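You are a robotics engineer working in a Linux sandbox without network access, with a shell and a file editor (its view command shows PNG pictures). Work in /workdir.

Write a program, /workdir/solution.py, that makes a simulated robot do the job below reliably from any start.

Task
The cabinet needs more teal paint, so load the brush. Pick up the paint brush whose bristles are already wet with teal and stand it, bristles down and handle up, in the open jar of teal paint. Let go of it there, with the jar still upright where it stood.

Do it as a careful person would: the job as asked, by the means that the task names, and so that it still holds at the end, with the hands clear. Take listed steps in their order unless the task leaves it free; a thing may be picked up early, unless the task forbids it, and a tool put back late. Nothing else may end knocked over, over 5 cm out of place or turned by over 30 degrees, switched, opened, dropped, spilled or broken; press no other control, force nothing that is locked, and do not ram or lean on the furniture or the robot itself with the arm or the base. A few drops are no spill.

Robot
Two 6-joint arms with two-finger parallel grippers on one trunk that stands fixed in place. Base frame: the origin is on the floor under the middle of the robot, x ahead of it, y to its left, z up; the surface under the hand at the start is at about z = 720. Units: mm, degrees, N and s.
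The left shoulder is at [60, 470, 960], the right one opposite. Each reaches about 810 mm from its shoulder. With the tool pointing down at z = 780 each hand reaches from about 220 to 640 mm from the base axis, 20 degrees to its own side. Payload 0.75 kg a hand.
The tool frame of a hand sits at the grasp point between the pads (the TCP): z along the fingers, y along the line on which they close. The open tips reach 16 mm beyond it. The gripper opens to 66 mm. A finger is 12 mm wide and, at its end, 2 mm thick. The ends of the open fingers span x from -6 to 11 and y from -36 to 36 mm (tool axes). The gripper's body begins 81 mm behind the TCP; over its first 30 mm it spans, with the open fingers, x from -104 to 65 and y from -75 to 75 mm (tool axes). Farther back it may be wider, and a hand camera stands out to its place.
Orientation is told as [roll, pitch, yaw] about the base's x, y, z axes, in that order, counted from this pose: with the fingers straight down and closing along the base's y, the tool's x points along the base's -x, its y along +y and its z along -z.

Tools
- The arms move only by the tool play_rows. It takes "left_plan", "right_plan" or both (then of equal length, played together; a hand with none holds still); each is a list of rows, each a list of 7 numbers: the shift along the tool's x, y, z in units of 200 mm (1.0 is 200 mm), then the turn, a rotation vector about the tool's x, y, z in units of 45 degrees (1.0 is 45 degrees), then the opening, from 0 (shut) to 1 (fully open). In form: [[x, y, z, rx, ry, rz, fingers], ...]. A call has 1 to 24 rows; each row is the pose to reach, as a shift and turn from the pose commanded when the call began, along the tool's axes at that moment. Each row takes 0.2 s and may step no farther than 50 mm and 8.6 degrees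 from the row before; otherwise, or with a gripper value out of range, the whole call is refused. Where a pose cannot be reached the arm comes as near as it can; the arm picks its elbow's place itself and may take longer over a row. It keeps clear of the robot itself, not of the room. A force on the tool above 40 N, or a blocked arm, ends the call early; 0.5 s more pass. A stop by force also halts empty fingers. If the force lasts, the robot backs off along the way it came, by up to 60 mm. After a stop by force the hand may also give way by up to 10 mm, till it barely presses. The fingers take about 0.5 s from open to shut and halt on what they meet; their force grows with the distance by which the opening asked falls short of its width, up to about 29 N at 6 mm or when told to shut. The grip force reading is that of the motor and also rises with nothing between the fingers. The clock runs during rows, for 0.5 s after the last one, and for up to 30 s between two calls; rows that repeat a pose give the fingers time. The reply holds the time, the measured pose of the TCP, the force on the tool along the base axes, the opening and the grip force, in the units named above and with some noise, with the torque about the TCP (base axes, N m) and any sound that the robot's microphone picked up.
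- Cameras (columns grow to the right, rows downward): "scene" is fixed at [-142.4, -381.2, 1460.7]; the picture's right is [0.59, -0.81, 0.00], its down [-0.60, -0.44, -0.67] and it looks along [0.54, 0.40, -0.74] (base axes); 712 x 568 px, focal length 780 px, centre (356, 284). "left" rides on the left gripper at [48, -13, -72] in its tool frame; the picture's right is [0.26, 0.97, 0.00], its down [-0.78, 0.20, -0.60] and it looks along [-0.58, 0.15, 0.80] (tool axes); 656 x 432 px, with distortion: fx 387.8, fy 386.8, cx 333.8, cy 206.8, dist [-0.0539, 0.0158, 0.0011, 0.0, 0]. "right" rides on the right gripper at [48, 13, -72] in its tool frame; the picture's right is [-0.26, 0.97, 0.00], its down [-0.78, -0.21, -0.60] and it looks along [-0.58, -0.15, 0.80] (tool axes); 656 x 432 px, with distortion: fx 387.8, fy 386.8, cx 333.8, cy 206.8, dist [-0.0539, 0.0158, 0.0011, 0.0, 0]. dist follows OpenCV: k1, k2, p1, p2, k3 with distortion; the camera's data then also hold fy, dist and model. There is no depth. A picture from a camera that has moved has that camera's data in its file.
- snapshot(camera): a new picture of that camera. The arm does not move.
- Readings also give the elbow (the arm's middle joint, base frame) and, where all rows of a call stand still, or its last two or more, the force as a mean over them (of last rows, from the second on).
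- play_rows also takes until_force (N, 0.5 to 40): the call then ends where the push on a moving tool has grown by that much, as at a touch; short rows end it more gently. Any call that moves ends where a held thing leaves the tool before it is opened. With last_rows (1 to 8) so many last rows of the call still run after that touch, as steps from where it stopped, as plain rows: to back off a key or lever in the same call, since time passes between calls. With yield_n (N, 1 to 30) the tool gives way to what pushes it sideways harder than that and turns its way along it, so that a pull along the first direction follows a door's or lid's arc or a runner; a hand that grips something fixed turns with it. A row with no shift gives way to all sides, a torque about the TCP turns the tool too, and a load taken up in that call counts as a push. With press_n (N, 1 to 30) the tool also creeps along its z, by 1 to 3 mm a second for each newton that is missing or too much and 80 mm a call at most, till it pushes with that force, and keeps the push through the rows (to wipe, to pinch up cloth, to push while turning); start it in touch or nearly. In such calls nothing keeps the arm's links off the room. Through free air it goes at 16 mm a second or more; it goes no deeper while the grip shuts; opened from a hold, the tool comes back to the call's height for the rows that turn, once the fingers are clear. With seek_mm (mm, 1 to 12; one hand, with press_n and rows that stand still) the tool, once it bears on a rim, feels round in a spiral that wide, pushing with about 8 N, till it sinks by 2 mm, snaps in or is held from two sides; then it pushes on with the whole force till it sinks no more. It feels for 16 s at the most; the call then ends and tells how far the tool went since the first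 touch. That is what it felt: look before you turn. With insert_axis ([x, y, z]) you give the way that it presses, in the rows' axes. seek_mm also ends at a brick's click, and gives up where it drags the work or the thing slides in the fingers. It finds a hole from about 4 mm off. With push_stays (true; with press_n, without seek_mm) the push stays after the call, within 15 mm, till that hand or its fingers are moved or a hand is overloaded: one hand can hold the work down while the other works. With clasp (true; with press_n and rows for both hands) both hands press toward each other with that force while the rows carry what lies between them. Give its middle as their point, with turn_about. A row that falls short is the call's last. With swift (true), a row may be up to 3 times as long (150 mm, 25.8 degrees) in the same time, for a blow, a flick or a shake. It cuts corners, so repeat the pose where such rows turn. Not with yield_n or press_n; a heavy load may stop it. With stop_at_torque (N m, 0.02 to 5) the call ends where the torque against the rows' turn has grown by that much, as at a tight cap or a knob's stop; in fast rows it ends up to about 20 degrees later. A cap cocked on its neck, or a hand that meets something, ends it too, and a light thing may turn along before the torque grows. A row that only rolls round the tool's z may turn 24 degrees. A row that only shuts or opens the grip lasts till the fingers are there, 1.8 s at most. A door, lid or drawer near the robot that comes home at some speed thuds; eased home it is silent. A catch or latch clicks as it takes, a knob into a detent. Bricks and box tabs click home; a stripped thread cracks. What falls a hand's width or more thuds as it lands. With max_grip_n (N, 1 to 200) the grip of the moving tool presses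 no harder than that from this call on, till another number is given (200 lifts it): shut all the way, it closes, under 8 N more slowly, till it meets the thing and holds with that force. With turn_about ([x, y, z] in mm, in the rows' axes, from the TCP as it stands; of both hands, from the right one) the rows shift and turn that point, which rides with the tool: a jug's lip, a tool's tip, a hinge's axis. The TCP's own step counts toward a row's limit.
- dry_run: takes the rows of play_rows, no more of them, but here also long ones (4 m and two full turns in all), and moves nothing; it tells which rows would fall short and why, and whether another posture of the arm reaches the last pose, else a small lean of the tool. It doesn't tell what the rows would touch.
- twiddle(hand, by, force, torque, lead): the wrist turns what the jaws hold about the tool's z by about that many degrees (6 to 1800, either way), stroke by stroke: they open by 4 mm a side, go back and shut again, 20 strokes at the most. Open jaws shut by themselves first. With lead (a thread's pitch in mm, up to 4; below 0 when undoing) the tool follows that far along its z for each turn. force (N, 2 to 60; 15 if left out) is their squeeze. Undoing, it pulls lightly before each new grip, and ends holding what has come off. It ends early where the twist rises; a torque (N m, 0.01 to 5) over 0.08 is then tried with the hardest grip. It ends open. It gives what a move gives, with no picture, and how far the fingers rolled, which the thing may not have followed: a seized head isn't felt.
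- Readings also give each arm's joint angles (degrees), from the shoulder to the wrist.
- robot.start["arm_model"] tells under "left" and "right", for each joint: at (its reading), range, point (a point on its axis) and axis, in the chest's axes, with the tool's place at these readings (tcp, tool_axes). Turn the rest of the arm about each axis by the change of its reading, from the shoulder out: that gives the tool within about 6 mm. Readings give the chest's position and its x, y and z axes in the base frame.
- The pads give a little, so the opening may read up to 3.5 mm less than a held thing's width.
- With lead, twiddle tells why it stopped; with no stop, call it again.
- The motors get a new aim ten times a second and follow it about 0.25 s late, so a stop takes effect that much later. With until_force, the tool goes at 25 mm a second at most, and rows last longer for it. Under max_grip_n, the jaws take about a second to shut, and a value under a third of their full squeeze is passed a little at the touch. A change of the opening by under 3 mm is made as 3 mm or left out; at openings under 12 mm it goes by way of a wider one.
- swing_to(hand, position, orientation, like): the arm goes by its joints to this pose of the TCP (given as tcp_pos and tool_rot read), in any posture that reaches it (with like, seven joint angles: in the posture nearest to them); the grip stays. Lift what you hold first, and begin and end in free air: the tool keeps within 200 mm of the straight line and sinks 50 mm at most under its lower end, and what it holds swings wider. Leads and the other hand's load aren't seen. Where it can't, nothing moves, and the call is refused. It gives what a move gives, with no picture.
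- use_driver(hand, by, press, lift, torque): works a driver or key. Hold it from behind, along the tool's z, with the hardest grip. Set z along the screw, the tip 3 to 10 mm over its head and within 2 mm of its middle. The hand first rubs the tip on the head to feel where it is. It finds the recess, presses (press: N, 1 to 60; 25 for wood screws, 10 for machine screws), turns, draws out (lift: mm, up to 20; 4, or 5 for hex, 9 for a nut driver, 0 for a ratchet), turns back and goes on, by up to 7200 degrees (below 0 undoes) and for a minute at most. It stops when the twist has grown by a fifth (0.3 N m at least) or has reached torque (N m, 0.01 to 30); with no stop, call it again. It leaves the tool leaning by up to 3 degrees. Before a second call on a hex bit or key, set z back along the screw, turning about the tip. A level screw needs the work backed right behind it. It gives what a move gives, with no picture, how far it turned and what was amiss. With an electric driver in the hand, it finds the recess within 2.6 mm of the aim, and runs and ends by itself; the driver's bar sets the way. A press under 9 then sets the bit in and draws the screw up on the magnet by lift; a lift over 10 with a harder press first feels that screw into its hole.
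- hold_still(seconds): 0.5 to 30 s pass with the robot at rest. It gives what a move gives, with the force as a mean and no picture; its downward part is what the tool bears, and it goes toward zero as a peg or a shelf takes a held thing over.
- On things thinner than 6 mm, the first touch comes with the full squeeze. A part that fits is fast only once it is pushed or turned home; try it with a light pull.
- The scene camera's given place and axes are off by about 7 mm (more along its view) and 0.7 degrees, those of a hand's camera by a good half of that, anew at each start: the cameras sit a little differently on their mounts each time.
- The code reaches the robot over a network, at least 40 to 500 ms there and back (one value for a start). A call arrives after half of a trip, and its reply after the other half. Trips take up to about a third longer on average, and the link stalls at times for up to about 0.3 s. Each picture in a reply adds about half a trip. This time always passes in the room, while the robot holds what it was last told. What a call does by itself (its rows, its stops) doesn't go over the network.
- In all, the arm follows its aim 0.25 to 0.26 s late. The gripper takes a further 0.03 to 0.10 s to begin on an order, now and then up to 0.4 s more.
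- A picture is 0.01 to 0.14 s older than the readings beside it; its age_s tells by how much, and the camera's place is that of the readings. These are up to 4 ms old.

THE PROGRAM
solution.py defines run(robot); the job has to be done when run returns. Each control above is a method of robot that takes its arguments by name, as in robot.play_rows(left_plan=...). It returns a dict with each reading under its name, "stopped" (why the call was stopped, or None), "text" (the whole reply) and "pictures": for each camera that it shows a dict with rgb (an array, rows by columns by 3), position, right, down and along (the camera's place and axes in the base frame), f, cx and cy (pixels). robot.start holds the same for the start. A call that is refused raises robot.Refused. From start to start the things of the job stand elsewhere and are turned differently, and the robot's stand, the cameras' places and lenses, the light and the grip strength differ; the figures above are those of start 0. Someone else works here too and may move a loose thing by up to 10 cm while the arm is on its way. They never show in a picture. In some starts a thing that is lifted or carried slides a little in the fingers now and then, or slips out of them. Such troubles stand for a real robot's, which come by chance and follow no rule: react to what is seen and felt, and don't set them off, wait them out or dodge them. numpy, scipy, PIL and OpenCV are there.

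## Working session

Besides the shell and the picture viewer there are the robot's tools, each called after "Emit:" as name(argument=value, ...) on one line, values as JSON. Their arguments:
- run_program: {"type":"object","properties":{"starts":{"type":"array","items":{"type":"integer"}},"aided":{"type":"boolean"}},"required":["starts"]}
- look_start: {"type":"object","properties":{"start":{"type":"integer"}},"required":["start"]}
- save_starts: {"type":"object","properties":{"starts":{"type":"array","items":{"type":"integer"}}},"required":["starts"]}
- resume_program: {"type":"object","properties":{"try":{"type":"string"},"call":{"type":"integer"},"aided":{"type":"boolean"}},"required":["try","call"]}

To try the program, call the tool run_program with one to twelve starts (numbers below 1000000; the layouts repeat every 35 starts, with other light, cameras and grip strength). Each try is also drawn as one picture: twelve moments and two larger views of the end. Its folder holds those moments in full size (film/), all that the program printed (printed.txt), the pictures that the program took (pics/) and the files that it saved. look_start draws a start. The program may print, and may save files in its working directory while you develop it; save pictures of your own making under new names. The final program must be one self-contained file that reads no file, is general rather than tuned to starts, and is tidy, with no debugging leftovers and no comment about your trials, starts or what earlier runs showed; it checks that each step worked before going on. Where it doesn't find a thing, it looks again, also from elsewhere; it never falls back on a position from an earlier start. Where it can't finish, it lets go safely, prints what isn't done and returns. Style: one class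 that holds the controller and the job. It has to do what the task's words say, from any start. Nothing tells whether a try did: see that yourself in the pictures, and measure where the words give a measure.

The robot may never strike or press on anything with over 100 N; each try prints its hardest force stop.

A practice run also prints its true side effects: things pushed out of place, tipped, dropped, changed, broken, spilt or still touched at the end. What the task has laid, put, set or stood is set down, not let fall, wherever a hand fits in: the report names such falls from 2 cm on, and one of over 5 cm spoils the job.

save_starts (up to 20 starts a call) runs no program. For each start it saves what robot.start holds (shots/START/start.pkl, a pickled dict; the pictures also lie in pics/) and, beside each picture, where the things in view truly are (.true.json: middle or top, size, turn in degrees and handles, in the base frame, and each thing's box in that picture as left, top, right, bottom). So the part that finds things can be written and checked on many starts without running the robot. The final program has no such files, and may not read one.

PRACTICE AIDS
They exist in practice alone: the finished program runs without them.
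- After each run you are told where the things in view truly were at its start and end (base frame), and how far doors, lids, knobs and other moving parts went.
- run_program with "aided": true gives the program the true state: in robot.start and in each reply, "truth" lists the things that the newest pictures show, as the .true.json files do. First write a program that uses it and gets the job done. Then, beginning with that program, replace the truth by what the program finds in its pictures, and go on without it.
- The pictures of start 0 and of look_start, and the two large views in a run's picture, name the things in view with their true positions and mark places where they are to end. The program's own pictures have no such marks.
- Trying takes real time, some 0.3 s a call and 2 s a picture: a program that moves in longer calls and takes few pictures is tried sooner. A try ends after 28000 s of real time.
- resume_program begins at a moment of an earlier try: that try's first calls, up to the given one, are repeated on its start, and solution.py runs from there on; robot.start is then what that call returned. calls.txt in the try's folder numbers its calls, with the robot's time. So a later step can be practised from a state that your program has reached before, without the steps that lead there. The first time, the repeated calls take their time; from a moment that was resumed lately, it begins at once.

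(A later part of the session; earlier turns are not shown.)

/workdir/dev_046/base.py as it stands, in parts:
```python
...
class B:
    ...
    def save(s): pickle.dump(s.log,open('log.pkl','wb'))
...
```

```bash
cd /workdir/runs/049_start8188/pics && python3 -c "
from PIL import Image, ImageDraw
names=['094_left','108_scene','109_left','119_scene','120_left','128_left']
W,H=656,432
im=Image.new('RGB',(W*2,H*3))
for i,n in enumerate(names):
    p=Image.open(n+'.png').convert('RGB')
    if 'scene' in n: p=p.resize((int(712*H/568),H))
    ImageDraw.Draw(p).text((5,5),n,fill='yellow')
    im.paste(p,((i%2)*W,(i//2)*H))
im.save('/tmp/m.png')
"; ls ../film; cat /workdir/dev/p_plan.py
```

```text
00_0s.png
01_15s.png
02_38s.png
03_65s.png
04_83s.png
05_104s.png
06_123s.png
07_144s.png
08_167s.png
09_202s.png
10_238s.png
11_279s.png
    # ------------------------------------------------------------------ planning

    @staticmethod
    def lying(point, yaw, station=NECK):
        """Pose of a brush that lies level with that station at `point`; its handle points along `yaw`."""
        return shift(*point) @ turn(2, yaw) @ shift(x=-station)

    def levelled(self, seen):
        """The pose of a brush seen on the table as if it lay level and flat."""
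        return self.lying(apply(seen @ np.linalg.inv(self.lie), [NECK, 0, 0]), heading(seen[:3, 0]))

    def on_table(self, pose):
        neck = apply(pose, [NECK, 0, 0])
        return self.lying([*neck[:2], BRUSH_AXIS_Z], heading(pose[:3, 0]))

    def standing(self, bearing, height, lean=LEAN, gap=None):
        """Pose of the brush over the jar's floor, leaning towards `bearing`: in the middle, or `gap` from the rim."""
        offset = 0.0 if gap is None else RIM_CONTACT - gap - (JAR_HEIGHT - JAR_FLOOR) * np.tan(np.radians(lean))
        return shift(*self.jar) @ turn(2, bearing) @ shift(offset, 0, JAR_FLOOR + height) @ turn(1, lean - 90)

    @staticmethod
    def grip(station, tilt, roll, side):
        """Tool pose in the lying brush's frame with the fingertips on the table.

        With a positive tilt the fingers point towards the bristles; `side` turns the hand half round.
        """
        turned = turn(0, roll) @ turn(1, tilt) @ FINGERS_DOWN @ turn(2, side)
        tips = apply(turned, FINGER_CORNERS)
        lowest = tips[tips[:, 2].argmin()]
        pad = tips.mean(axis=0) - 3 * turned[:3, 2]
        drop = lowest[2] - 10 * abs(np.sin(np.radians(roll)))
        return shift(station - pad[0], -pad[1], TABLE_Z - BRUSH_AXIS_Z - drop) @ turned

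    def first_lift(self, brush, grip):
        """Tool poses that take the brush off the table and out from under the base plate."""
        spheres = self.brush_spheres(brush)
        out = max(0.0, PLATE_HIGH[0] + 15 - (spheres[:, 0] - spheres[:, 3]).min())
        return [shift(z=22) @ brush @ grip, shift(out, 0, 22) @ brush @ grip]

    def lift_poses(self, hand, brush, grip):
        """Tool poses from the table on up to carrying height, or None if something is in the way."""
        poses = self.first_lift(brush, grip)
        poses += [self.raised(hand, poses[-1], height) for height in (poses[-1][2, 3] + 60, CARRY_Z)]
        return poses if self.can_carry(hand, poses, grip) else None

    @staticmethod
    def watching_pose(target, bearing, slope, distance):
        """Tool pose whose camera looks at `target` along `bearing`, `slope` degrees off straight down."""
        turned = turn(2, bearing) @ turn(1, CAMERA_PITCH - slope) @ FINGERS_DOWN
        sight = apply(turned @ turn(1, -CAMERA_PITCH), UP)
        return shift(*(target - distance * sight - apply(turned, CAMERA_IN_TOOL))) @ turned

    def times_tried(self, hand, grasp):
        """How often this hand has set out for much the same grasp."""
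        twists = [twist_between(tried, grasp) for side, tried in self.tried_grasps if side == hand]
        return sum(np.linalg.norm(twist[:3]) < 30 and np.linalg.norm(twist[3:]) < 12 for twist in twists)

    def grasp_quality(self, hand, brush, grip, gap):
        """How much room a grasp has for joints and hand, with the pose to look from first; None if too little."""
        grasp = brush @ grip
        poses = [grasp] + [self.raised(hand, grasp, grasp[2, 3] + height) for height in (30, 75, 100)]
        if self.times_tried(hand, grasp) >= TRIES_PER_GRASP or not self.fits(hand, poses, room=7.0, gap=gap):
            return None
        bearing = heading(np.cross(grasp[:3, 1], UP))
        middle = apply(brush, [BRUSH_LENGTH / 2, 0, 0])
        for slope, distance in itertools.product((10, 25, -5, 40, 50, -20, 60), (270, 330)):
            outlook = self.watching_pose(middle, bearing, slope, distance)
            if (outlook[2, 3] > TABLE_Z + JAR_HEIGHT + 45 and self.fits(hand, [outlook])
                    and self.leg(hand, outlook, poses[-1], None, 0.0)):
                room, clear = self.joint_room(hand, grasp), min(self.clearance(hand, pose) for pose in poses)
                return min(room, 25) + min(clear, 30), outlook
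        return None

    def insertion_poses(self, bearing, in_hand):
        """Tool poses over the jar, at rest in it and drawn back from the brush."""
        to_tool = np.linalg.inv(in_hand)
        rest = self.standing(bearing, 0, gap=0.0) @ to_tool
        return [self.standing(bearing, HOVER_HEIGHT) @ to_tool, self.standing(bearing, 0) @ to_tool,
                rest, rest @ shift(z=-RETREAT)]

    def bearings(self, hand, in_hand, start):
        """Directions in which this hand can lean the brush in the jar, as (quality, bearing), best first."""
        options = []
        for bearing in range(0, 360, 15):
            poses = self.insertion_poses(bearing, in_hand)
            room = min(self.joint_room(hand, pose) for pose in poses)
            if room >= 9 and self.fits(hand, poses):
                swing = np.abs(self.inverse(hand, poses[0]) - self.inverse(hand, start))[3:].max()
                clear = min(self.clearance(hand, pose) for pose in poses)
                options.append((min(room, 30) + min(clear, 25) - swing / 12, bearing))
        return sorted(options, reverse=True)

    def lookouts(self, watcher, obstacles, blockers):
        """Poses from which a hand sees the jar and what is over it past the blockers: (direction, quality, pose)."""
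        over_jar = self.jar + np.outer([JAR_HEIGHT, 135, 175, 215], UP)
        found = []
        for direction in range(0, 360, 10):
            foot = [self.jar - JAR_RADIUS * turn(2, direction + side)[:3, 0] for side in (0, -60, 60)]
            options = []
            for slope, distance in ((68, 350), (58, 330), (68, 290), (48, 340), (62, 420), (50, 420), (62, 510)):
                pose = self.watching_pose(self.jar + 140 * UP, direction, slope, distance)
                rays = np.linspace(np.r_[over_jar, foot], apply(pose, CAMERA_IN_TOOL), 40)
                rays = np.concatenate([rays, np.zeros((40, 7, 1))], axis=2)
                past_plate = self.gap_to_plate(rays.reshape(-1, 4))
                if (past_plate > 3 and self.fits(watcher, [pose], obstacles, gap=15.0)
                        and self.gap_between(rays[:, :5].reshape(-1, 4), blockers) > 10):
                    options.append((direction, min(past_plate, 24) / 20 - max(distance, 350) / 150, pose))
            if options:
                found.append(max(options, key=lambda option: option[1]))
        return sorted(found, key=lambda option: -option[1])

    def lookout_pair(self, holder, bearing, in_hand):
        """Two lookouts well apart that the other hand can reach, or None.

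        The first shows the brush's flat face; the last, where the hand stays, shows its lean.
        """
        def alike(one, other):
            return abs(np.cos(np.radians(one - other)))

        watcher, poses = OTHER[holder], self.insertion_poses(bearing, in_hand)
        working = [self.spheres(holder, pose) for pose in poses]
        obstacles = np.concatenate(working + [self.brush_spheres(poses[0] @ in_hand)])
        blockers = np.concatenate([spheres[len(FINGER_SPHERES):] for spheres in working[:3]])
        from_scene = heading(self.jar - self.robot.start["pictures"]["scene"]["position"])
        pairs = []
        for first, last in itertools.permutations(self.lookouts(watcher, obstacles, blockers), 2):
            apart = abs(wrap(first[0] - last[0]))
            if 20 <= apart <= 120:
                quality = (min(apart, 60) / 40 - apart / 300 + first[1] / 2 + last[1]
                           + min(alike(first[0], bearing), 0.7) - abs(alike(last[0], bearing) - 0.55)
                           - alike(last[0], from_scene) / 2)
                pairs.append((quality, [first[2], last[2]]))
        for _, pair in sorted(pairs, key=lambda option: -option[0])[:5]:
            stops = [self.parking_pose(watcher), *pair, self.parking_pose(watcher)]
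            if all(self.route(watcher, here, there, obstacles) for here, there in zip(stops, stops[1:])):
                return pair
        return None

    def can_reach(self, hand, pose, start=None):
        """Whether a route leads there, from the parking pose unless told otherwise, with the other arm parked."""
        parked = self.spheres(OTHER[hand], self.parking_pose(OTHER[hand]))
        return bool(self.route(hand, self.parking_pose(hand) if start is None else start, pose, parked))

    def plan_insertion(self, hand, in_hand, start, bearings):
        """The first of these bearings to which the brush can be carried and watched, with its lookouts; or None."""
        for _, bearing in bearings[:6]:
            if self.can_reach(hand, self.insertion_poses(bearing, in_hand)[0], start):
                pair = self.lookout_pair(hand, bearing, in_hand)
                if pair:
                    return bearing, pair
        return None

    def plan_grasp(self, brush, gap=12.0):
        """Hand, grip, outlook and lift of the best grasp from which the brush can be stood in the jar, or None."""
        options = []
        for hand, side, tilt, roll in itertools.product(HANDS, (0, 180), (25, 20, 15, 10), (0, -8, 8)):
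            grip = self.grip(NECK, tilt, roll, side)
            grasp = self.grasp_quality(hand, brush, grip, gap)
            lift = grasp and self.lift_poses(hand, brush, grip)
            bearings = lift and self.bearings(hand, np.linalg.inv(grip), lift[-1])
            if bearings:
                quality = grasp[0] + bearings[0][0] + tilt / 2 - 3 * abs(roll) - side / 20
                options.append((quality, hand, grip, grasp[1], lift, bearings))
        for _, hand, grip, outlook, lift, bearings in sorted(options, key=lambda option: -option[0]):
            if self.can_reach(hand, outlook) and self.plan_insertion(hand, np.linalg.inv(grip), lift[-1], bearings):
                return hand, grip, outlook, lift
        return None

    def can_carry(self, hand, poses, grip):
        """Whether arm and brush pass along these poses."""
        path = self.lines(poses, 40.0, 15.0)
        brush = np.concatenate([self.brush_spheres(pose @ np.linalg.inv(grip)) for pose in path])
        return (self.gap_to_jar(brush) > min(8.0, self.gap_to_jar(self.brush_spheres(self.brush)) - 2)
                and self.fits(hand, path, room=4.0, gap=5.0))

    def is_free(self, brush):
        """Whether a recent picture shows bare table, or just the wet brush, all over this footprint."""
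        patch = apply(brush, self.grid((-20, -40), (BRUSH_LENGTH + 21, 41), 10.0, -5.0))
        own = apply(np.linalg.inv(self.brush), patch)
        free = (np.abs(own[:, 1]) < 42) & (np.abs(own[:, 0] - BRUSH_LENGTH / 2) < BRUSH_LENGTH / 2 + 22)
        for view in self.table_views:
            warmth, seen = self.sample(view, patch)
            free |= seen & (np.abs(warmth) < 0.04)
        return free.mean() > 0.97

    def is_borne(self, brush, stations):
        """Whether these stations lie no nearer than jar or brush did; the table's near edge is hard to see."""
        edge = min(self.jar[0] - JAR_RADIUS, apply(self.brush, [BRUSH_LENGTH / 2, 0, 0])[0])
        return apply(brush, np.outer(stations, [1, 0, 0]))[:, 0].min() > edge

    def free_spots(self):
        """Places on the table near the brush's own where it could lie, nearest first."""
        neck, yaw = apply(self.brush, [NECK, 0, 0]), heading(self.brush[:3, 0])
        moves = itertools.product((0, 50, 100, 150, -50, -100, -150), range(-180, 181, 60), (0, 35, -35, 70, -70))
        for dx, dy, turned in sorted(moves, key=lambda move: np.hypot(*move[:2]) + abs(move[2])):
            spot = self.lying(neck + [dx, dy, 0], yaw + turned)
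            spheres = self.brush_spheres(spot)
            if (spheres[:, 0].min() > PLATE_HIGH[0] + 25 and self.gap_to_jar(spheres) > 45
                    and apply(spot, [NECK, 0, 0])[0] > PLATE_HIGH[0] + 115
                    and self.is_borne(spot, (BRISTLE_END, NECK)) and self.is_free(spot)):
                yield spot

    def way_down(self, hand, grip, spot, slant):
        """Tool poses that set the held brush on its tips at a slant and fold it flat; None if they are not clear."""
        pads, slanted = (grip @ PADS)[:3, 3], spot @ turn(1, -slant)
        arc = [apply(spot @ shift(x=-0.4 * angle) @ turn(1, -angle), pads) for angle in range(slant, -1, -5)]
        fold = [shift(*(point - apply(slanted, pads))) @ slanted @ grip for point in arc]
        if (self.gap_to_jar(self.brush_spheres(spot)) < 10 or not self.fits(hand, fold, room=4.0, gap=5.0)
                or (slant and not self.is_borne(spot, [-0.4 * slant]))):
            return None
        lift = self.lift_poses(hand, fold[0] @ np.linalg.inv(grip), grip)
        return lift and lift[::-1] + [shift(z=15) @ pose for pose in fold] + fold[-1:]

    def plan_shunt(self, gap, spots):
        """For a brush that lies awkwardly: hand, grip, outlook and the way to a better spot, or None."""
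        options = []
        for hand, side, station, tilt, roll in itertools.product(
                HANDS, (0, 180), (NECK, 89.0, 64.0, 185.0), (0, 15, -15, -28, 28, -42, 42), (0, -10, 10, -20, 20)):
            grip = self.grip(station, tilt, roll, side)
            grasp = self.grasp_quality(hand, self.brush, grip, gap)
            if grasp:
                quality = grasp[0] - abs(roll) - abs(tilt) / 5 - abs(station - 110) / 4
                options.append((quality, hand, grip, grasp[1]))
        options.sort(key=lambda option: -option[0])
        for spot in itertools.islice(self.free_spots(), spots if options else 0):
            if self.plan_grasp(spot, 22.0):
                for _, hand, grip, outlook in options:
                    way = self.first_lift(self.brush, grip) + [shift(z=30) @ spot @ grip, spot @ grip]
                    if self.can_carry(hand, way, grip) and self.can_reach(hand, outlook):
                        return hand, grip, outlook, way
        return None

    def plan_pick(self):
        """Hand, grip, outlook, and the way to carry the brush: up, or to a better spot first; or None."""
        for gap, spots in ((12.0, 16), (5.0, 70)):
            plan = self.plan_grasp(self.brush, gap) or self.plan_shunt(gap, spots)
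            if plan:
                return plan
        return None
```

View /tmp/m.png

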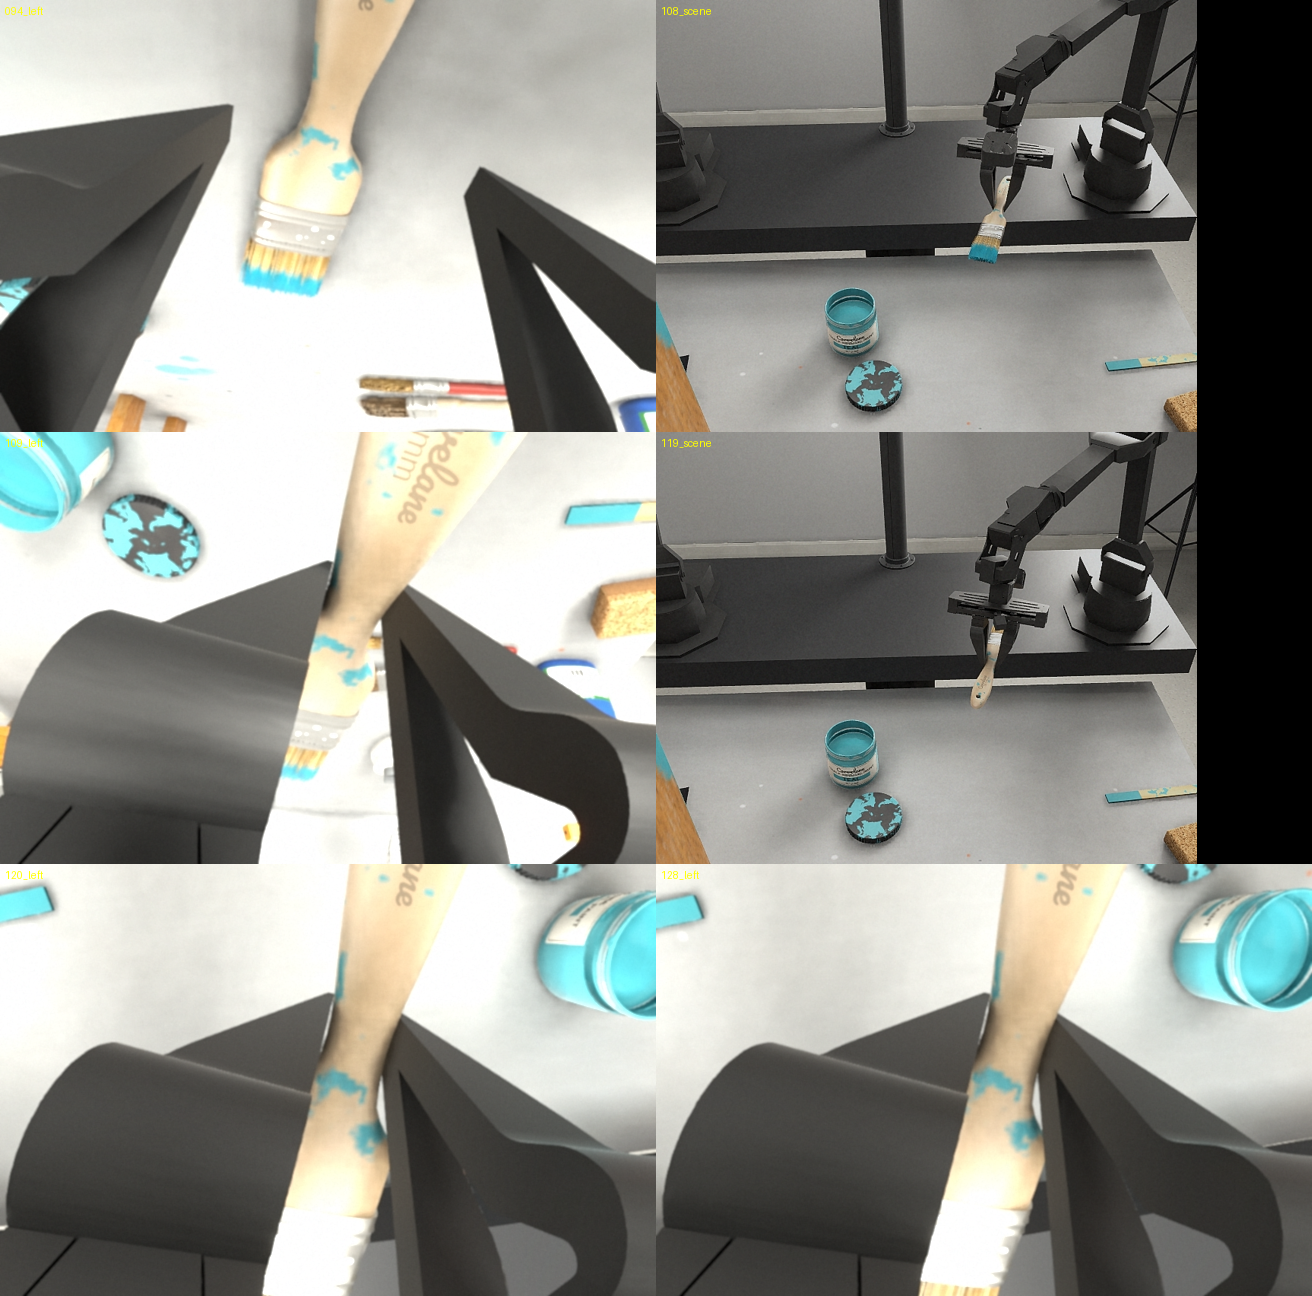

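```bash
cd /workdir && cat dev/p_vision.py; ls dev; cat dev/build.sh; cat runs/049_start8188/pics/109_left.json
```

```text
    # ------------------------------------------------------------------ pictures

    @staticmethod
    def make_view(name, picture):
        """A picture as camera pose, lens, and maps of warmth (wood > 0 > teal) and of what robot or glare hide."""
        rgb = cv2.GaussianBlur(picture["rgb"].astype(np.float32), (0, 0), 0.7)
        light, clipped = rgb.sum(axis=2), rgb > 251
        grey = (light > 300) & (light < 720) & (np.ptp(rgb, axis=2) < 0.08 * light) & ~clipped.any(axis=2)
        if grey.any():
            rgb /= 3 * np.median(rgb[grey] / light[grey][:, None], axis=0)
        # An overexposed channel is guessed from the others: grey, unless green shows more than blue, as wood does.
        red, green, blue = np.moveaxis(rgb, 2, 0)
        blue = np.where(clipped[..., 2], rgb.max(axis=2), blue)
        yellowed = np.maximum(green, blue + np.clip(6 * (green - blue), 0, 0.2 * blue))
        green = np.where(clipped[..., 0] & clipped[..., 1], yellowed, green)
        red = np.where(clipped[..., 0], np.maximum(red, green + 0.6 * (green - blue)), red)
        warmth = (red - blue) / np.maximum(red + green + blue, 330)
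        axes = np.array([picture["right"], picture["down"], picture["along"]], float).T
        pose = shift(*picture["position"])
        pose[:3, :3] = Rotation.from_matrix(axes).as_matrix()
        return {
            "name": name, "pose": pose, "warmth": warmth,
            "height_error": 9.0 if name == "scene" else 14.0,
            "angle_error": 0.7 if name == "scene" else 4.0,
            "hidden": ((light < 270) & (np.abs(warmth) < 0.05)) | (clipped[..., 1] & (np.abs(warmth) < 0.015)),
            "focal": np.array([picture["f"], picture.get("fy", picture["f"])]),
            "centre": np.array([picture["cx"], picture["cy"]]) - 0.5,
            "radial": np.asarray(picture.get("dist", (0.0, 0.0)))[:2],
        }

    @staticmethod
    def project(view, points):
        local = (points - view["pose"][:3, 3]) @ view["pose"][:3, :3]
        flat = local[..., :2] / np.maximum(local[..., 2:], 1.0)
        r2 = np.minimum((flat ** 2).sum(axis=-1, keepdims=True), 2.0)
        k1, k2 = view["radial"]
        return flat * (1 + r2 * (k1 + r2 * k2)) * view["focal"] + view["centre"]

    def sample(self, view, points):
        """Warmth at these points, and whether the picture shows them."""
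        height, width = view["warmth"].shape
        pixel = np.rint(self.project(view, points)).astype(int)
        col, row = pixel[..., 0].clip(0, width - 1), pixel[..., 1].clip(0, height - 1)
        inside = (col == pixel[..., 0]) & (row == pixel[..., 1])
        return view["warmth"][row, col], inside & ~view["hidden"][row, col]

    @staticmethod
    def share(values, seen, doubt):
        """Mean over the seen samples, drawn towards `doubt` where few are seen."""
        weight = np.where(seen, 1.0, 0.15)
        return (np.where(seen, values, doubt) * weight).sum(axis=-1) / weight.sum(axis=-1)

    # ------------------------------------------------------------------ how the things look

    @staticmethod
    def brush_outline(poses, eye, stations, sides):
        """Points of the brush's outline as seen from `eye`, and the outward way there."""
        axis, across, tip = poses[..., None, :3, 0], poses[..., None, :3, 1], poses[..., None, :3, 3]
        outward = unit(np.cross(axis, tip - eye))
        facing = np.tanh(8 * (outward * across).sum(axis=-1, keepdims=True))
        half = np.interp(stations, BRUSH_STATIONS, BRUSH_HALF_WIDTHS)[:, None]
        round_part = np.minimum(half, BRUSH_HALF_THICKNESS)
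        reach = (half - round_part) * facing * across + round_part * outward
        return tip + stations[:, None] * axis + sides[:, None] * reach, outward

    def brush_score(self, view, poses, lowest=0.0):
        """How much each pose shows teal tips, bare bristles, a ferrule and a wooden handle (0 to 1).

        What lies nearer to the tips than station `lowest` is left out, as hidden in the jar.
        """
        eye = view["pose"][:3, 3]

        def part(stations, sides, beyond=0.0):
            stations, sides = np.array(list(itertools.product(stations, sides)), float).T
            points, outward = self.brush_outline(poses, eye, stations, sides)
            warmth, seen = self.sample(view, points + beyond * sides[:, None] * outward)
            return warmth, seen & (stations >= lowest)

        def wooden(warmth):
            return np.clip((warmth - 0.015) / 0.03, 0, 1)

        paint, seen_paint = part((6, 12, 18), (-0.7, 0, 0.7))
        bristle, seen_bristle = part((35, 42), (-0.7, -0.25, 0.25, 0.7))
        ferrule, seen_ferrule = part((56, 64, 72), (-0.6, 0, 0.6))
        shoulder, seen_shoulder = part((86, 92, 98), (-0.7, 0, 0.7))
        handle, seen_handle = part(range(125, 222, 12), (-0.5, 0.5))
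        beside, seen_beside = part((38, 90, 120, 140, 160, 180, 200, 220), (-1, 1), 7.0)
        parts = [(PAINT_END, np.clip(-paint / 0.12, 0, 1), seen_paint, 0.7),
                 (BRISTLE_END, np.clip(bristle / 0.08, 0, 1), seen_bristle, 0.7),
                 (FERRULE_END, 1 - np.clip((np.abs(ferrule) - 0.04) / 0.04, 0, 1), seen_ferrule, 0.8),
                 (SHOULDER_END, wooden(shoulder), seen_shoulder, 0.6),
                 (BRUSH_LENGTH, wooden(handle), seen_handle, 0.6),
                 (BRUSH_LENGTH, 1 - 0.7 * wooden(beside), seen_beside, 0.9)]
        return np.prod([self.share(*looks) for end, *looks in parts if end > lowest], axis=0)

    def brush_edges(self, pose, eye, lowest=0.0):
        """Edge points, their tangents, their outward ways and the sign of the warmth inside."""
        axis, across, face = pose[:3, :3].T
        stations = np.repeat(np.r_[4:23:4, 32:46:3, 84:225:4], 2).astype(float)
        sides = np.resize([-1.0, 1.0], len(stations))
        points, outward = self.brush_outline(pose, eye, stations, sides)
        ahead, _ = self.brush_outline(pose, eye, stations + 2, sides)
        edges = [(points, ahead - points, sides[:, None] * outward, np.sign(stations - PAINT_END))]
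        near_face = face * np.tanh(4 * unit(eye - pose[:3, 3]) @ face) * BRUSH_HALF_THICKNESS
        for station, way, sign, half, lift in ((1.0, -1, -1, 14, 0), (PAINT_END, -1, 1, 14, 1),
                                               (BRISTLE_END, 1, 1, 13, 1), (FERRULE_END, -1, 1, 13, 1),
                                               (BRUSH_LENGTH - 0.5, 1, 1, 1, 0)):
            line = pose[:3, 3] + station * axis + lift * near_face + np.linspace(-half, half, 5)[:, None] * across
            edges.append((line, np.tile(across, (5, 1)), np.tile(way * axis, (5, 1)), np.full(5, sign)))
        columns = [np.concatenate(column) for column in zip(*edges)]
        shown = (columns[0] - pose[:3, 3]) @ axis > lowest - 1
        return [column[shown] for column in columns]

    @staticmethod
    def jar_outline(eyes, count, grow=0.0):
        """Closed outline in the jar's frame as seen from `eyes`: far rim, side, near foot, side."""
        bearing = np.arctan2(eyes[..., 1:2], eyes[..., 0:1])
        distance = np.hypot(eyes[..., 0:1], eyes[..., 1:2])
        tangent = np.arccos(np.minimum(JAR_RADIUS / (distance + 1e-9), 0.99))
        arc, side = np.linspace(-1, 1, 2 * count), np.linspace(12, 60, count)
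        ones = np.ones(count)
        angle = bearing + np.concatenate([np.pi + arc * (np.pi - tangent), -tangent * ones,
                                          arc * tangent, tangent * ones], axis=-1)
        radius = grow + np.repeat([RIM_RADIUS, JAR_RADIUS, FOOT_RADIUS, JAR_RADIUS], [2 * count, count] * 2)
        height = np.r_[np.full(2 * count, JAR_HEIGHT - 0.5 + grow), side[::-1],
                       np.full(2 * count, JAR_FLOOR - 0.6 * grow), side]
        return np.stack([radius * np.cos(angle), radius * np.sin(angle), height + 0 * angle], axis=-1)

    def jar_score(self, view, poses):
        """How much each upright pose shows a teal rim, foot and sides with no teal around them (0 to 1)."""
        feet = poses[:, None, :3, 3]
        eyes = view["pose"][:3, 3] - poses[:, :3, 3]
        angle = np.linspace(0, 2 * np.pi, 20, endpoint=False)
        circle = np.c_[np.cos(angle), np.sin(angle), 0 * angle]

        def teal(points):
            warmth, seen = self.sample(view, feet + points)
            return np.clip((-warmth - 0.02) / 0.06, 0, 1), np.clip((warmth - 0.02) / 0.02, 0, 1), seen

        paint, label, seen = teal(self.jar_outline(eyes, 6, -2.5))
        around, _, _ = teal(self.jar_outline(eyes, 6, 3.5))
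        rim_edge, body_edge = slice(0, 12), slice(12, None)
        border = paint * (1 - around)
        rim = self.share(border[:, rim_edge], seen[:, rim_edge], 0.0)
        body = self.share(np.maximum(border, 0.6 * label)[:, body_edge], seen[:, body_edge], 0.2)
        ring = teal((RIM_RADIUS - 1) * circle + (JAR_HEIGHT - 1) * UP)[0].mean(axis=-1)
        mouth = teal(30 * circle + JAR_HEIGHT * UP)[0].mean(axis=-1)
        return rim * (0.2 + 0.8 * body) * ring * (0.7 + 0.3 * mouth) * np.minimum(1, seen.mean(axis=-1) / 0.6)

    def jar_edges(self, pose, eye):
        """Like brush_edges; along the sides the edge is either teal paint or the warm label."""
        points = apply(pose, self.jar_outline(apply(np.linalg.inv(pose), eye), 14))
        tangents = np.concatenate([np.gradient(run, axis=0) for run in np.split(points, [28, 42, 70])])
        outward = points - apply(pose, [0, 0, JAR_HEIGHT / 2])
        order = np.r_[0:84, 28:42, 70:84]
        return points[order], tangents[order], outward[order], np.where(np.arange(len(order)) < 84, -1, 1)

    # ------------------------------------------------------------------ fitting a thing to pictures

    def match_edges(self, view, edges, pose, reach_mm):
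        """Seek the model's edges in the picture; gives model points, image normals and found offsets."""
        eye = view["pose"][:3, 3]
        points, tangents, outward, signs = edges(pose, eye)
        pixels = self.project(view, points)
        along = unit(self.project(view, points + unit(tangents)) - pixels)
        normals = np.c_[-along[:, 1], along[:, 0]]
        normals *= np.sign(((self.project(view, points + unit(outward)) - pixels) * normals).sum(1))[:, None]
        reach = int(max(3, reach_mm * view["focal"][0] / np.linalg.norm(points.mean(axis=0) - eye)))
        steps = np.arange(-reach - 2, reach + 3)
        lines = (pixels[:, None] + steps[:, None] * normals[:, None]).astype(np.float32)
        profile = cv2.remap(view["warmth"], lines[..., 0], lines[..., 1], cv2.INTER_LINEAR,
                            borderMode=cv2.BORDER_REPLICATE) * signs[:, None]
        drop = profile[:, :-2] - profile[:, 2:]
        inner, peaks = profile[:, :-4], drop[:, 1:-1]
        usable = (peaks >= drop[:, :-2]) & (peaks >= drop[:, 2:]) & (peaks > 0.012) & (inner > 0.02)
        merit = np.where(usable, np.sqrt(np.abs(peaks)) / (1 + (steps[2:-2] / reach) ** 2), 0)
        best, index = merit.argmax(axis=1), np.arange(len(points))
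        before, at, after = (drop[index, best + k] for k in range(3))
        offsets = steps[best + 2] + 0.5 * (after - before) / np.maximum(2 * at - before - after, 1e-6)
        size = np.array(view["warmth"].shape[::-1])
        found = (merit.max(axis=1) > 0) & ((pixels > 3) & (pixels < size - 4)).all(axis=1)
        targets = (pixels * normals).sum(axis=1) + offsets
        return view, apply(np.linalg.inv(pose), points[found]), normals[found], targets[found]

    def solve_pose(self, matches, pose, prior, spread, scale, centre=np.eye(4)):
        """Robust least squares on matched edges, held near `prior`; also gives how many edges agree."""
        def misses(candidate):
            return np.concatenate([(self.project(view, apply(candidate, points)) * normals).sum(axis=1) - targets
                                   for view, points, normals, targets in matches])

        def residuals(candidate):
            return np.r_[misses(candidate), twist_between(prior @ centre, candidate @ centre) / spread]

        for _ in range(6):
            error = residuals(pose)
            slopes = np.array([residuals(twisted(pose, 0.01 * step)) - error for step in np.eye(6)]).T / 0.01
            weights = np.r_[0.3 / (1 + (error[:-6] / scale) ** 2), np.ones(6)]
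            weighted = slopes.T * weights
            pose = twisted(pose, -np.linalg.solve(weighted @ slopes, weighted @ error))
        return pose, int((np.abs(misses(pose)) < 1.5).sum())

    def fit(self, view, edges, pose, spread):
        prior, agreeing = pose, 0
        for reach_mm, scale in ((6, 3.0), (4.5, 2.0), (3, 1.2), (2.5, 0.8)):
            matches = [self.match_edges(view, edges, pose, reach_mm)]
            pose, agreeing = self.solve_pose(matches, pose, prior, np.array(spread, float), scale)
        return pose, agreeing

    @staticmethod
    def best_pose(score, view, poses):
        if not len(poses):
            return None, 0.0
        scores = np.concatenate([score(view, poses[k:k + 4000]) for k in range(0, len(poses), 4000)])
        return poses[scores.argmax()], float(scores.max())

    @staticmethod
    def grid(low, high, step, z):
        xs, ys = np.meshgrid(np.arange(low[0], high[0], step), np.arange(low[1], high[1], step))
        return np.c_[xs.ravel(), ys.ravel(), np.full(xs.size, z)]

    @staticmethod
    def placed(turns, positions):
        poses = np.array(np.broadcast_to(turns, (len(positions), 4, 4)))
        poses[:, :3, 3] = positions
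        return poses

    @staticmethod
    def agrees(view, pose, place):
        """Whether a thing seen at `pose` may be at `place`, given how far the camera's aim can be off."""
        distance = np.linalg.norm(place - view["pose"][:3, 3])
        return np.linalg.norm(pose[:2, 3] - place[:2]) < 8 + distance * np.radians(1.6 * view["angle_error"])

    def find_jar(self, view, near=None, within=140.0):
        """Pose of the jar as this view has it, and how many edges agree; where expected, it may be half hidden."""
        low, high = WORK_AREA if near is None else (near[:2] - within, near[:2] + within)
        levels = np.arange(-2.4, 2.5, 0.6) * view["height_error"]
        feet = np.concatenate([self.grid(low, high, 3.0, TABLE_Z + level) for level in levels])
        spokes = [[[x * radius, y * radius, JAR_HEIGHT - 2] for radius in (35, 39, 43)]
                  for x, y in ((0, 1), (0, -1), (1, 0), (-1, 0))]
        feet = feet[self.sample(view, feet[:, None] + np.array(spokes)[:, 1])[0].min(axis=1) < -0.03]
        on_rim = self.sample(view, feet[:, None, None] + spokes)[0].min(axis=2) < -0.03
        feet = feet[on_rim.sum(axis=1) >= 3]
        pose, score = self.best_pose(self.jar_score, view, self.placed(np.eye(4), feet))
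        self.note("jar", view, pose, score)
        expected = score > 0 and near is not None and self.agrees(view, pose, near)
        if score < (0.25 if expected else 0.42):
            return None, 0
        height, tilt = view["height_error"], view["angle_error"]
        pose, agreeing = self.fit(view, self.jar_edges, pose, (30, 30, height, tilt, tilt, 0.01))
        self.note("jarfit", view, pose, agreeing)
        return (pose, agreeing) if agreeing >= 36 else (None, 0)

    def warm_spots(self, view, near, least_warmth):
        """Points at about the height of a lying brush where the picture shows wood or bristles."""
        low, high = WORK_AREA if near is None else (near[:2] - 150, near[:2] + 150)
        levels = np.arange(-2, 3) * view["height_error"]
        spots = np.concatenate([self.grid(low, high, 5.0, BRUSH_AXIS_Z + level) for level in levels])
        warmth, seen = self.sample(view, spots)
        return spots[seen & (warmth > least_warmth)]

    def find_lying_brush(self, view, near=None):
        """Pose of the wet brush on the table as this view has it, or None."""
        spots, poses = self.warm_spots(view, near, 0.06), []
        for yaw in range(0, 360, 4):
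            turned = turn(2, yaw)
            tips = spots - (PAINT_END + BRISTLE_END) / 2 * turned[:3, 0]
            warmth, seen = self.sample(view, tips + PAINT_END / 2 * turned[:3, 0])
            poses.append(self.placed(turned, tips[seen & (warmth < -0.08)]))
        for lie, least_score in ((FLAT, 0.45), (ON_EDGE, 0.6 if near is None else 0.3)):
            pose = self.confirm_lying_brush(view, shift(z=-lie[2, 3]) @ np.concatenate(poses) @ lie, least_score, 45)
            if pose is not None:
                return pose
        return None

    def find_tucked_brush(self, view, near=None):
        """Pose of a brush whose tips the base plate hides, found by its handle; or None."""
        spots, poses = self.warm_spots(view, near, 0.04), []
        for yaw in range(-88, 89, 4):
            turned = turn(2, yaw)
            tips = spots - NECK * turned[:3, 0]
            on_handle = self.sample(view, spots + 55 * turned[:3, 0])[0] > 0.03
            poses.append(self.placed(turned, tips[on_handle & (tips[:, 0] < PLATE_HIGH[0] + PLATE_MARGIN)]))
        return self.confirm_lying_brush(view, np.concatenate(poses), 0.28, 45)

    @staticmethod
    def plate_mask(view):
        """The colourless pixels that may show the base plate and not the table."""
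        rows, cols = np.indices(view["warmth"].shape)
        flat = (np.dstack([cols, rows]) - view["centre"]) / view["focal"]
        rays, eye = flat @ view["pose"][:3, :2].T + view["pose"][:3, 2], view["pose"][:3, 3]
        run = rays[..., 0] / np.maximum(-rays[..., 2], 0.01)
        ahead = np.minimum(*(eye[0] + run * max(eye[2] - corner[2], 0) for corner in (PLATE_LOW, PLATE_HIGH)))
        return (ahead < PLATE_HIGH[0] + PLATE_MARGIN) & (np.abs(view["warmth"]) < 0.03)

    def confirm_lying_brush(self, view, poses, least_score, least_edges):
        """The best of these poses fitted to the picture, or None if it does not look enough like the brush."""
        view = dict(view, hidden=view["hidden"] | self.plate_mask(view))
        pose, score = self.best_pose(self.brush_score, view, poses)
        self.note("brush", view, pose, score)
        if score < least_score:
            return None
        height, tilt = view["height_error"], view["angle_error"]
        pose, agreeing = self.fit(view, self.brush_edges, pose, (30, 30, height, tilt, tilt, 10))
        self.note("brushfit", view, pose, agreeing)
        return pose if agreeing >= least_edges else None

base.py
build.sh
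core.py
e1.py
e10.py
e2.py
e3.py
e4.py
e5.py
e6.py
e7.py
e8.py
e9.py
ed.py
edge.py
ends.py
geo.py
gl.py
lint.py
m0.png
m1.png
m2.png
m3.png
mc.pkl
mc.py
mc2.py
mont.py
nud.py
o.png
ov.py
p_arm.py
p_dev.py
p_head.py
p_job.py
p_plan.py
p_vision.py
pm.py
reg.py
reg2.py
setup50.py
setup90.py
setup_edge.py
slips.py
sum.sh
t4.py
t_edge.py
t_fp.py
t_lo.py
t_moved.py
t_pb.py
t_plan.py
t_reach.py
t_rim.py
t_seat.py
t_st.py
t_start.py
t_tuck.py
t_vis.py
tmp.py
tr.py
w.py
x_lift.py
x_rel.py
x_res.py
cd /workdir; cat dev/p_head.py dev/p_arm.py dev/p_vision.py dev/p_plan.py dev/p_job.py > dev/core.py
if [ "$1" = final ]; then grep -v 'self\.note(' dev/core.py > solution.py; else cat dev/core.py dev/p_dev.py > solution.py; fi
{"position": [247.4, 188.3, 1045.8], "right": [0.086, 0.9942, -0.064], "down": [0.6354, -0.0053, 0.7722], "along": [0.7674, -0.1071, -0.6321], "f": 387.8, "cx": 333.8, "cy": 206.8, "fy": 386.8, "dist": [-0.0539, 0.0158, 0.0011, 0.0, 0], "model": "radial", "age_s": 0.048}
```

```bash
cd /workdir && cat dev/t_seat.py; echo -----; cat dev/base.py; echo -----; cat dev/p_dev.py; echo ----; cat dev/reg.py; echo; echo ----; cat dev/ed.py
```

```text
import pickle,numpy as np,time,cv2
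g={}; exec(open('dev/core.py').read(),g); B=g['BrushLoader']
start,rep=pickle.load(open('runs/020_start28/own.pkl','rb'))
L=B.__new__(B); L.state=start; L.seat=np.linalg.inv(B.grip(130,20,0,0))
L.look=lambda c: B.make_view(c,rep['pictures'][c])
def note(kind,v,b,c):
    print(c, g['apply'](b,[114,0,0]), b[:3,0], b[:3,2])
    im=rep['pictures']['left']['rgb'][...,::-1].copy()
    for u in B.project(v,L.brush_edges(b,v['pose'][:3,3])[0]): cv2.circle(im,tuple(np.rint(u).astype(int).tolist()),1,(0,0,255),-1)
    cv2.imwrite('dev/o.png',im)
L.note=note
t=time.time(); L.check_grip('left'); print(time.time()-t, L.pose('left')[:3,3])
-----
import pickle, time
import numpy as np
import cv2
from scipy.spatial.transform import Rotation as Rot
DOWN = np.diag([-1., 1., -1.])
def rv(v): return Rot.from_rotvec(v).as_matrix()
def Rz(d): return rv([0,0,np.radians(d)])
def Ry(d): return rv([0,np.radians(d),0])
def Rx(d): return rv([np.radians(d),0,0])
class B:
    def __init__(s, robot):
        s.r=robot; s.last=robot.start; s.log=[('start',robot.start)]; s.grip={'left':1.,'right':1.}
    def call(s,name,**k):
        rep=getattr(s.r,name)(**k)
        if name!='dry_run' and 'left_tcp_pos' in rep: s.last=rep
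        s.log.append((name,rep)); return rep
    def pose(s,h):
        return np.array(s.last[h+'_tcp_pos']), Rot.from_euler('xyz',s.last[h+'_tool_rot'],degrees=True).as_matrix()@DOWN
    def rows(s,h,p,R,step=40,turn=8,n=None):
        p0,R0=s.pose(h); d=R0.T@(np.array(p)-p0); w=Rot.from_matrix(R0.T@R).as_rotvec(degrees=True)
        n=n or max(1,int(np.ceil(max(np.linalg.norm(d)/step,np.linalg.norm(w)/turn))))
        return [list(d*k/n/200)+list(w*k/n/45)+[s.grip[h]] for k in range(1,n+1)]
    def go(s,h,p,R,step=40,turn=8,**k):
        rep=s.call('play_rows',**{h+'_plan':s.rows(h,p,R,step,turn)},**k)
        q,Q=s.pose(h)
        print('go',h,np.round(p),'err',np.round(q-p,1),np.round(Rot.from_matrix(Q@R.T).as_rotvec(degrees=True),1),'F',rep[h+'_force'],'t',rep['time'],rep['stopped'],list(rep['pictures']))
        return rep
    def save(s): pickle.dump(s.log,open('log.pkl','wb'))
    def thing(s,n):
        for _,r in s.log[::-1]:
            t=r.get('truth')
            if t:
                if isinstance(t,dict): t=t.get('things',t)
                for x in t:
                    if x['name']==n: return x
SG={'left':-1,'right':1}
LIM=np.array([[-175,175],[-104,70],[2,178],[-175,175],[-105,126],[-175,175]],float)
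L1,DL,L2,L3=305.94,11.31,300.,199.7
def sh(h): return np.array([60.,-470*SG[h],960.])
def fk(h,q):
    s=SG[h];A=Rz(s*q[0]);e=sh(h)+A@Ry(q[1]+DL)@[0,0,L1];F=A@Ry(q[1]+q[2]);w=e+F@[0,0,L2]
    R=F@Rz(s*q[3])@Ry(q[4])@Rz(s*q[5]);return w+R[:,2]*L3,R,e,w
def ik(h,p,R):
    s=SG[h];w=np.array(p)-R[:,2]*L3-sh(h);az=np.degrees(np.arctan2(w[1],w[0]));r=np.hypot(w[0],w[1]);d=np.linalg.norm(w)
    c=(d*d-L1*L1-L2*L2)/(2*L1*L2)
    if abs(c)>1: return []
    b=np.arccos(c);up=np.degrees(np.arctan2(r,w[2])-np.arctan2(L2*np.sin(b),L1+L2*np.cos(b)))
    q2=up-DL;q4=np.degrees(b)+DL;W=(Rz(az)@Ry(q2+q4)).T@R
    a=np.degrees(np.arctan2(W[1,2],W[0,2]));be=np.degrees(np.arccos(np.clip(W[2,2],-1,1)));g=np.degrees(np.arctan2(W[2,1],-W[2,0]))
    wr=lambda x:(x+180)%360-180
    return [np.array([s*az,q2,q4,s*a,be,s*g]),np.array([s*az,q2,q4,wr(s*a+180),-be,wr(s*g+180)])]
def margin(q): return min((q-LIM[:,0]).min(),(LIM[:,1]-q).min())
def rpy(R): return list(Rot.from_matrix(R@DOWN).as_euler('xyz',degrees=True))
-----


import pickle as _pk, builtins as _b
np.set_printoptions(precision=1, suppress=True, linewidth=200)
_LOG = []
_F = open('log.txt', 'w')
def _p(*a, loud=False):
    _b.print(*a, file=_F, flush=True)
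    if loud: _b.print(*a)
def print(*a): _p(*a, loud=True)
def _true(rep, tag='', loud=False):
    T = {t['name']: t for t in rep.get("truth") or []}
    t, j = T.get('wet paint brush'), T.get('teal paint jar')
    s = ''
    if t:
        s += f"{t['centre']} yaw {t['yaw']} tilt {t['tilt']} z {t['foot_top_z']}"
        if j and t['tilt'] > 30:
            c, y, e = np.array(t['centre']), np.radians(t['yaw']), np.radians(t['tilt'])
            h = -np.array([np.cos(y), np.sin(y)])
            d = c[:2] - 114 * np.cos(e) * h - j['centre'][:2]
            s += f" tip along {d @ h:.1f} across {h[0]*d[1]-h[1]*d[0]:.1f}"
    if j: s += f" jar {j['centre']}"
    if s: _p('    TRUE', tag, s, loud=loud)
def _note(self, kind, a, b, c):
    t = self.state.get("time", 0)
    if kind == "follow":
        e = (self.pose(a) - b)[:3, 3]
        _p(f"  {t} mv {a[0]} n{c} to {b[:3,3].round()} err {e} {np.linalg.norm(twist_between(b, self.pose(a))[3:]):.1f}d F {self.state[a+'_force']} op {self.opening(a)} {self.state['stopped'] or ''}",
              [l for l in self.state['text'].split('\n') if not l.startswith(('left_', 'right_', 'time', 'chest', 'left joints', 'right joints'))] or '')
    elif kind == "plan":
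        _p(f"{t} PLAN {a} station {b[0,3]:.0f} tilt {np.degrees(np.arcsin(-b[0,2])):.0f} roll {np.degrees(np.arcsin(b[2,1])):.0f} side {int(b[1,1]<0)} to {c[-1][:3,3].round()} jar {self.jar} neck {apply(self.brush,[NECK,0,0])} yaw {heading(self.brush[:3,0]):.0f}")
    elif kind == "grasp":
        _p(f"{t} GRASP neck {apply(b,[NECK,0,0])} yaw {heading(b[:3,0]):.1f}")
    elif kind == "shut":
        _p(f"{t} SHUT opening {self.opening(a)} want {c:.1f} grip {self.state[a+'_grasp_force']} tcp {self.pose(a)[:3,3]} F {self.state[a+'_force']}")
    elif kind == "stage":
        _p(f"{t} STAGE {c[0]} miss {c[1]:.1f} tip-jar {b[:3,3]-self.jar} axis {(b[:3,0]*100).round()} nudge {c[2]}")
    elif kind == "joint":
        _p(f"{t} JOINT {[v['name'] for v in a]} agree {c[0]} change {c[1]}")
        for v in a: _LOG.append((kind, v['index'], v['pose'], b))
    elif kind == "stands":
        _p(f"{t} STANDS {[v['name'] for v in a]} score {c:.2f} lean {np.degrees(np.arccos(b[2,0])):.0f}")
        for v in a: _LOG.append((kind, v['index'], v['pose'], b))
    elif kind == "seat":
        _p(f"{t} SEAT slight {c[0]:.2f} best {c[1]:.2f} change {c[2]} centre {apply(b,[114,0,0])} axis {(b[:3,0]*100).round()}")
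        _LOG.append((kind, a['index'], a['pose'], b))
    elif kind == "peek":
        if self.robot.start.get("truth") is not None:
            _true(self.robot.snapshot(camera="scene" if c == "end" else OTHER[a]), c, loud=False)
    else:
        where = None if b is None else (b[:3, 3] if kind.startswith('jar') else apply(b, [NECK, 0, 0]))
        _p(f"    {kind} {a['name']}#{a['index']} {c:.2f} {where if kind.endswith('fit') or c < 0.5 else ''}")
        if b is not None: _LOG.append((kind, a['index'], a['pose'], b))
BrushLoader.note = _note
_PICS = []
def _look(self, camera):
    rep = self.robot.snapshot(camera=camera)
    _PICS.append((camera, rep["pictures"][camera]))
    _true(rep)
    return dict(self.make_view(camera, rep["pictures"][camera]), index=len(_PICS) - 1)
BrushLoader.look = _look
_run = run
def run(robot):
    try: _run(robot)
    finally: _pk.dump((_PICS, _LOG), open('log.pkl', 'wb'))
_PLAYS = []
_play = BrushLoader.play
def _play_logged(self, hand, twists, **options):
    before = self.state
    try: _play(self, hand, twists, **options)
    finally:
        keep = lambda s: {k: v for k, v in s.items() if k not in ('pictures', 'arm_model', 'truth')}
        _PLAYS.append((hand, [np.array(t) for t in twists], keep(before), keep(self.state), self.holder))
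        _pk.dump((_PLAYS, self.arms), open('plays.pkl', 'wb'))
BrushLoader.play = _play_logged
----
import pickle,sys,numpy as np
np.set_printoptions(precision=2,suppress=True,linewidth=200)
g={}; exec(open('dev/core.py').read(),g); B=g['BrushLoader']; twisted=g['twisted']; tb=g['twist_between']
def torques(L,h,st):
    L.state=st; pose=L.pose(h); q=L.inverse(h,pose); w=np.r_[np.array(st[h+'_force'])/1000, st[h+'_ft_torque']]
    out=[]
    for e in np.eye(6):
        t=tb(pose,L.forward(h,q+0.01*e)[0])/np.radians(0.01)
        out.append(w@np.r_[pose[:3,:3]@t[:3], pose[:3,:3]@np.radians(t[3:])])
    return q,np.array(out)
rows=[]
for d in sys.argv[1:]:
    P,arms=pickle.load(open(d+'/plays.pkl','rb')); L=B.__new__(B); L.arms=arms
    cmd={}; seg={}
    for h,tw,b,a,holder in P:
        if h not in cmd: L.state=b; cmd[h]=L.pose(h); seg[h]=0
        cmd[h]=twisted(cmd[h],tw[-1])
        if a['stopped']: L.state=a; cmd[h]=L.pose(h); seg[h]+=1; continue
        q,tau=torques(L,h,a); dq=L.inverse(h,cmd[h])-q
        rows.append((d,h,seg[h],a['time'],q,tau,dq,holder==h))
import cv2
keys=sorted({r[:3] for r in rows}); im=np.full((900,1500,3),255,np.uint8); rs=np.random.RandomState(1); cols={k:tuple(map(int,rs.randint(0,220,3))) for k in keys}
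for j in range(6):
    x=np.array([r[5][j] for r in rows]); y=np.array([r[6][j] for r in rows]); X,Y=np.abs(x).max()*1.05,np.abs(y).max()*1.05
    ox,oy=250+500*(j%3),225+450*(j//3)
    cv2.line(im,(ox-240,oy),(ox+240,oy),(0,0,0)); cv2.line(im,(ox,oy-215),(ox,oy+215),(0,0,0)); cv2.putText(im,f'j{j} tau+-{X:.2f} dq+-{Y:.2f}',(ox-240,oy-200),0,0.55,(0,0,0))
    for r,a,b in zip(rows,x,y): cv2.circle(im,(int(ox+a/X*240),int(oy-b/Y*215)),2,cols[r[:3]],-1)
cv2.imwrite('dev/o.png',im)
for k in keys:
    R=[r for r in rows if r[:3]==k]
    if len(R)<10: continue
    T=np.array([r[5] for r in R]); D=np.array([r[6] for r in R]); fits=[np.polyfit(T[:,j],D[:,j],1) for j in range(6)]
    print(k,len(R),'slope',np.array([f[0] for f in fits]),'off',np.array([f[1] for f in fits]),'res',np.array([np.std(D[:,j]-np.polyval(fits[j],T[:,j])) for j in range(6)]))

----
H,A,V,P,J=['dev/p_%s.py'%n for n in ('head','arm','vision','plan','job')]
_T={}
def _get(p):
    if p not in _T: _T[p]=open(p).read()
    return _T[p]
def sub(path, old, new):
    s=_get(path)
    if s.count(old)!=1: print('!!! SKIPPED',path,repr(old[:70]),s.count(old)); return
    _T[path]=s.replace(old,new); open(path,'w').write(_T[path])
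def between(path, a, b, new):
    s=_get(path)
    try: i=s.index(a); j=s.index(b,i) if b else len(s)
    except ValueError: print('!!! SKIPPED',path,repr(a[:60]),repr(b)); return
    _T[path]=s[:i]+new+s[j:]; open(path,'w').write(_T[path])
```

Emit:
save_starts(starts=[8188])

```text
shots/8188: start.pkl, pics/000_scene.true.json, pics/000_right.true.json, pics/000_left.true.json
```

```bash
cd /workdir && grep -h SEAT runs/*/log.txt | wc -l; for f in runs/*/log.txt; do grep -H SEAT $f; done | awk '{s=$4+0; b=$6+0; if (b>0.2 && b>1.25*s) print}' | cut -c1-200 | tail -60
```

```text
91
runs/032_start28/log.txt:61.6 SEAT slight 0.28 best 0.37 change 15.3 centre [406.7 200.4 980.7] axis [47. 39. 79.]
```

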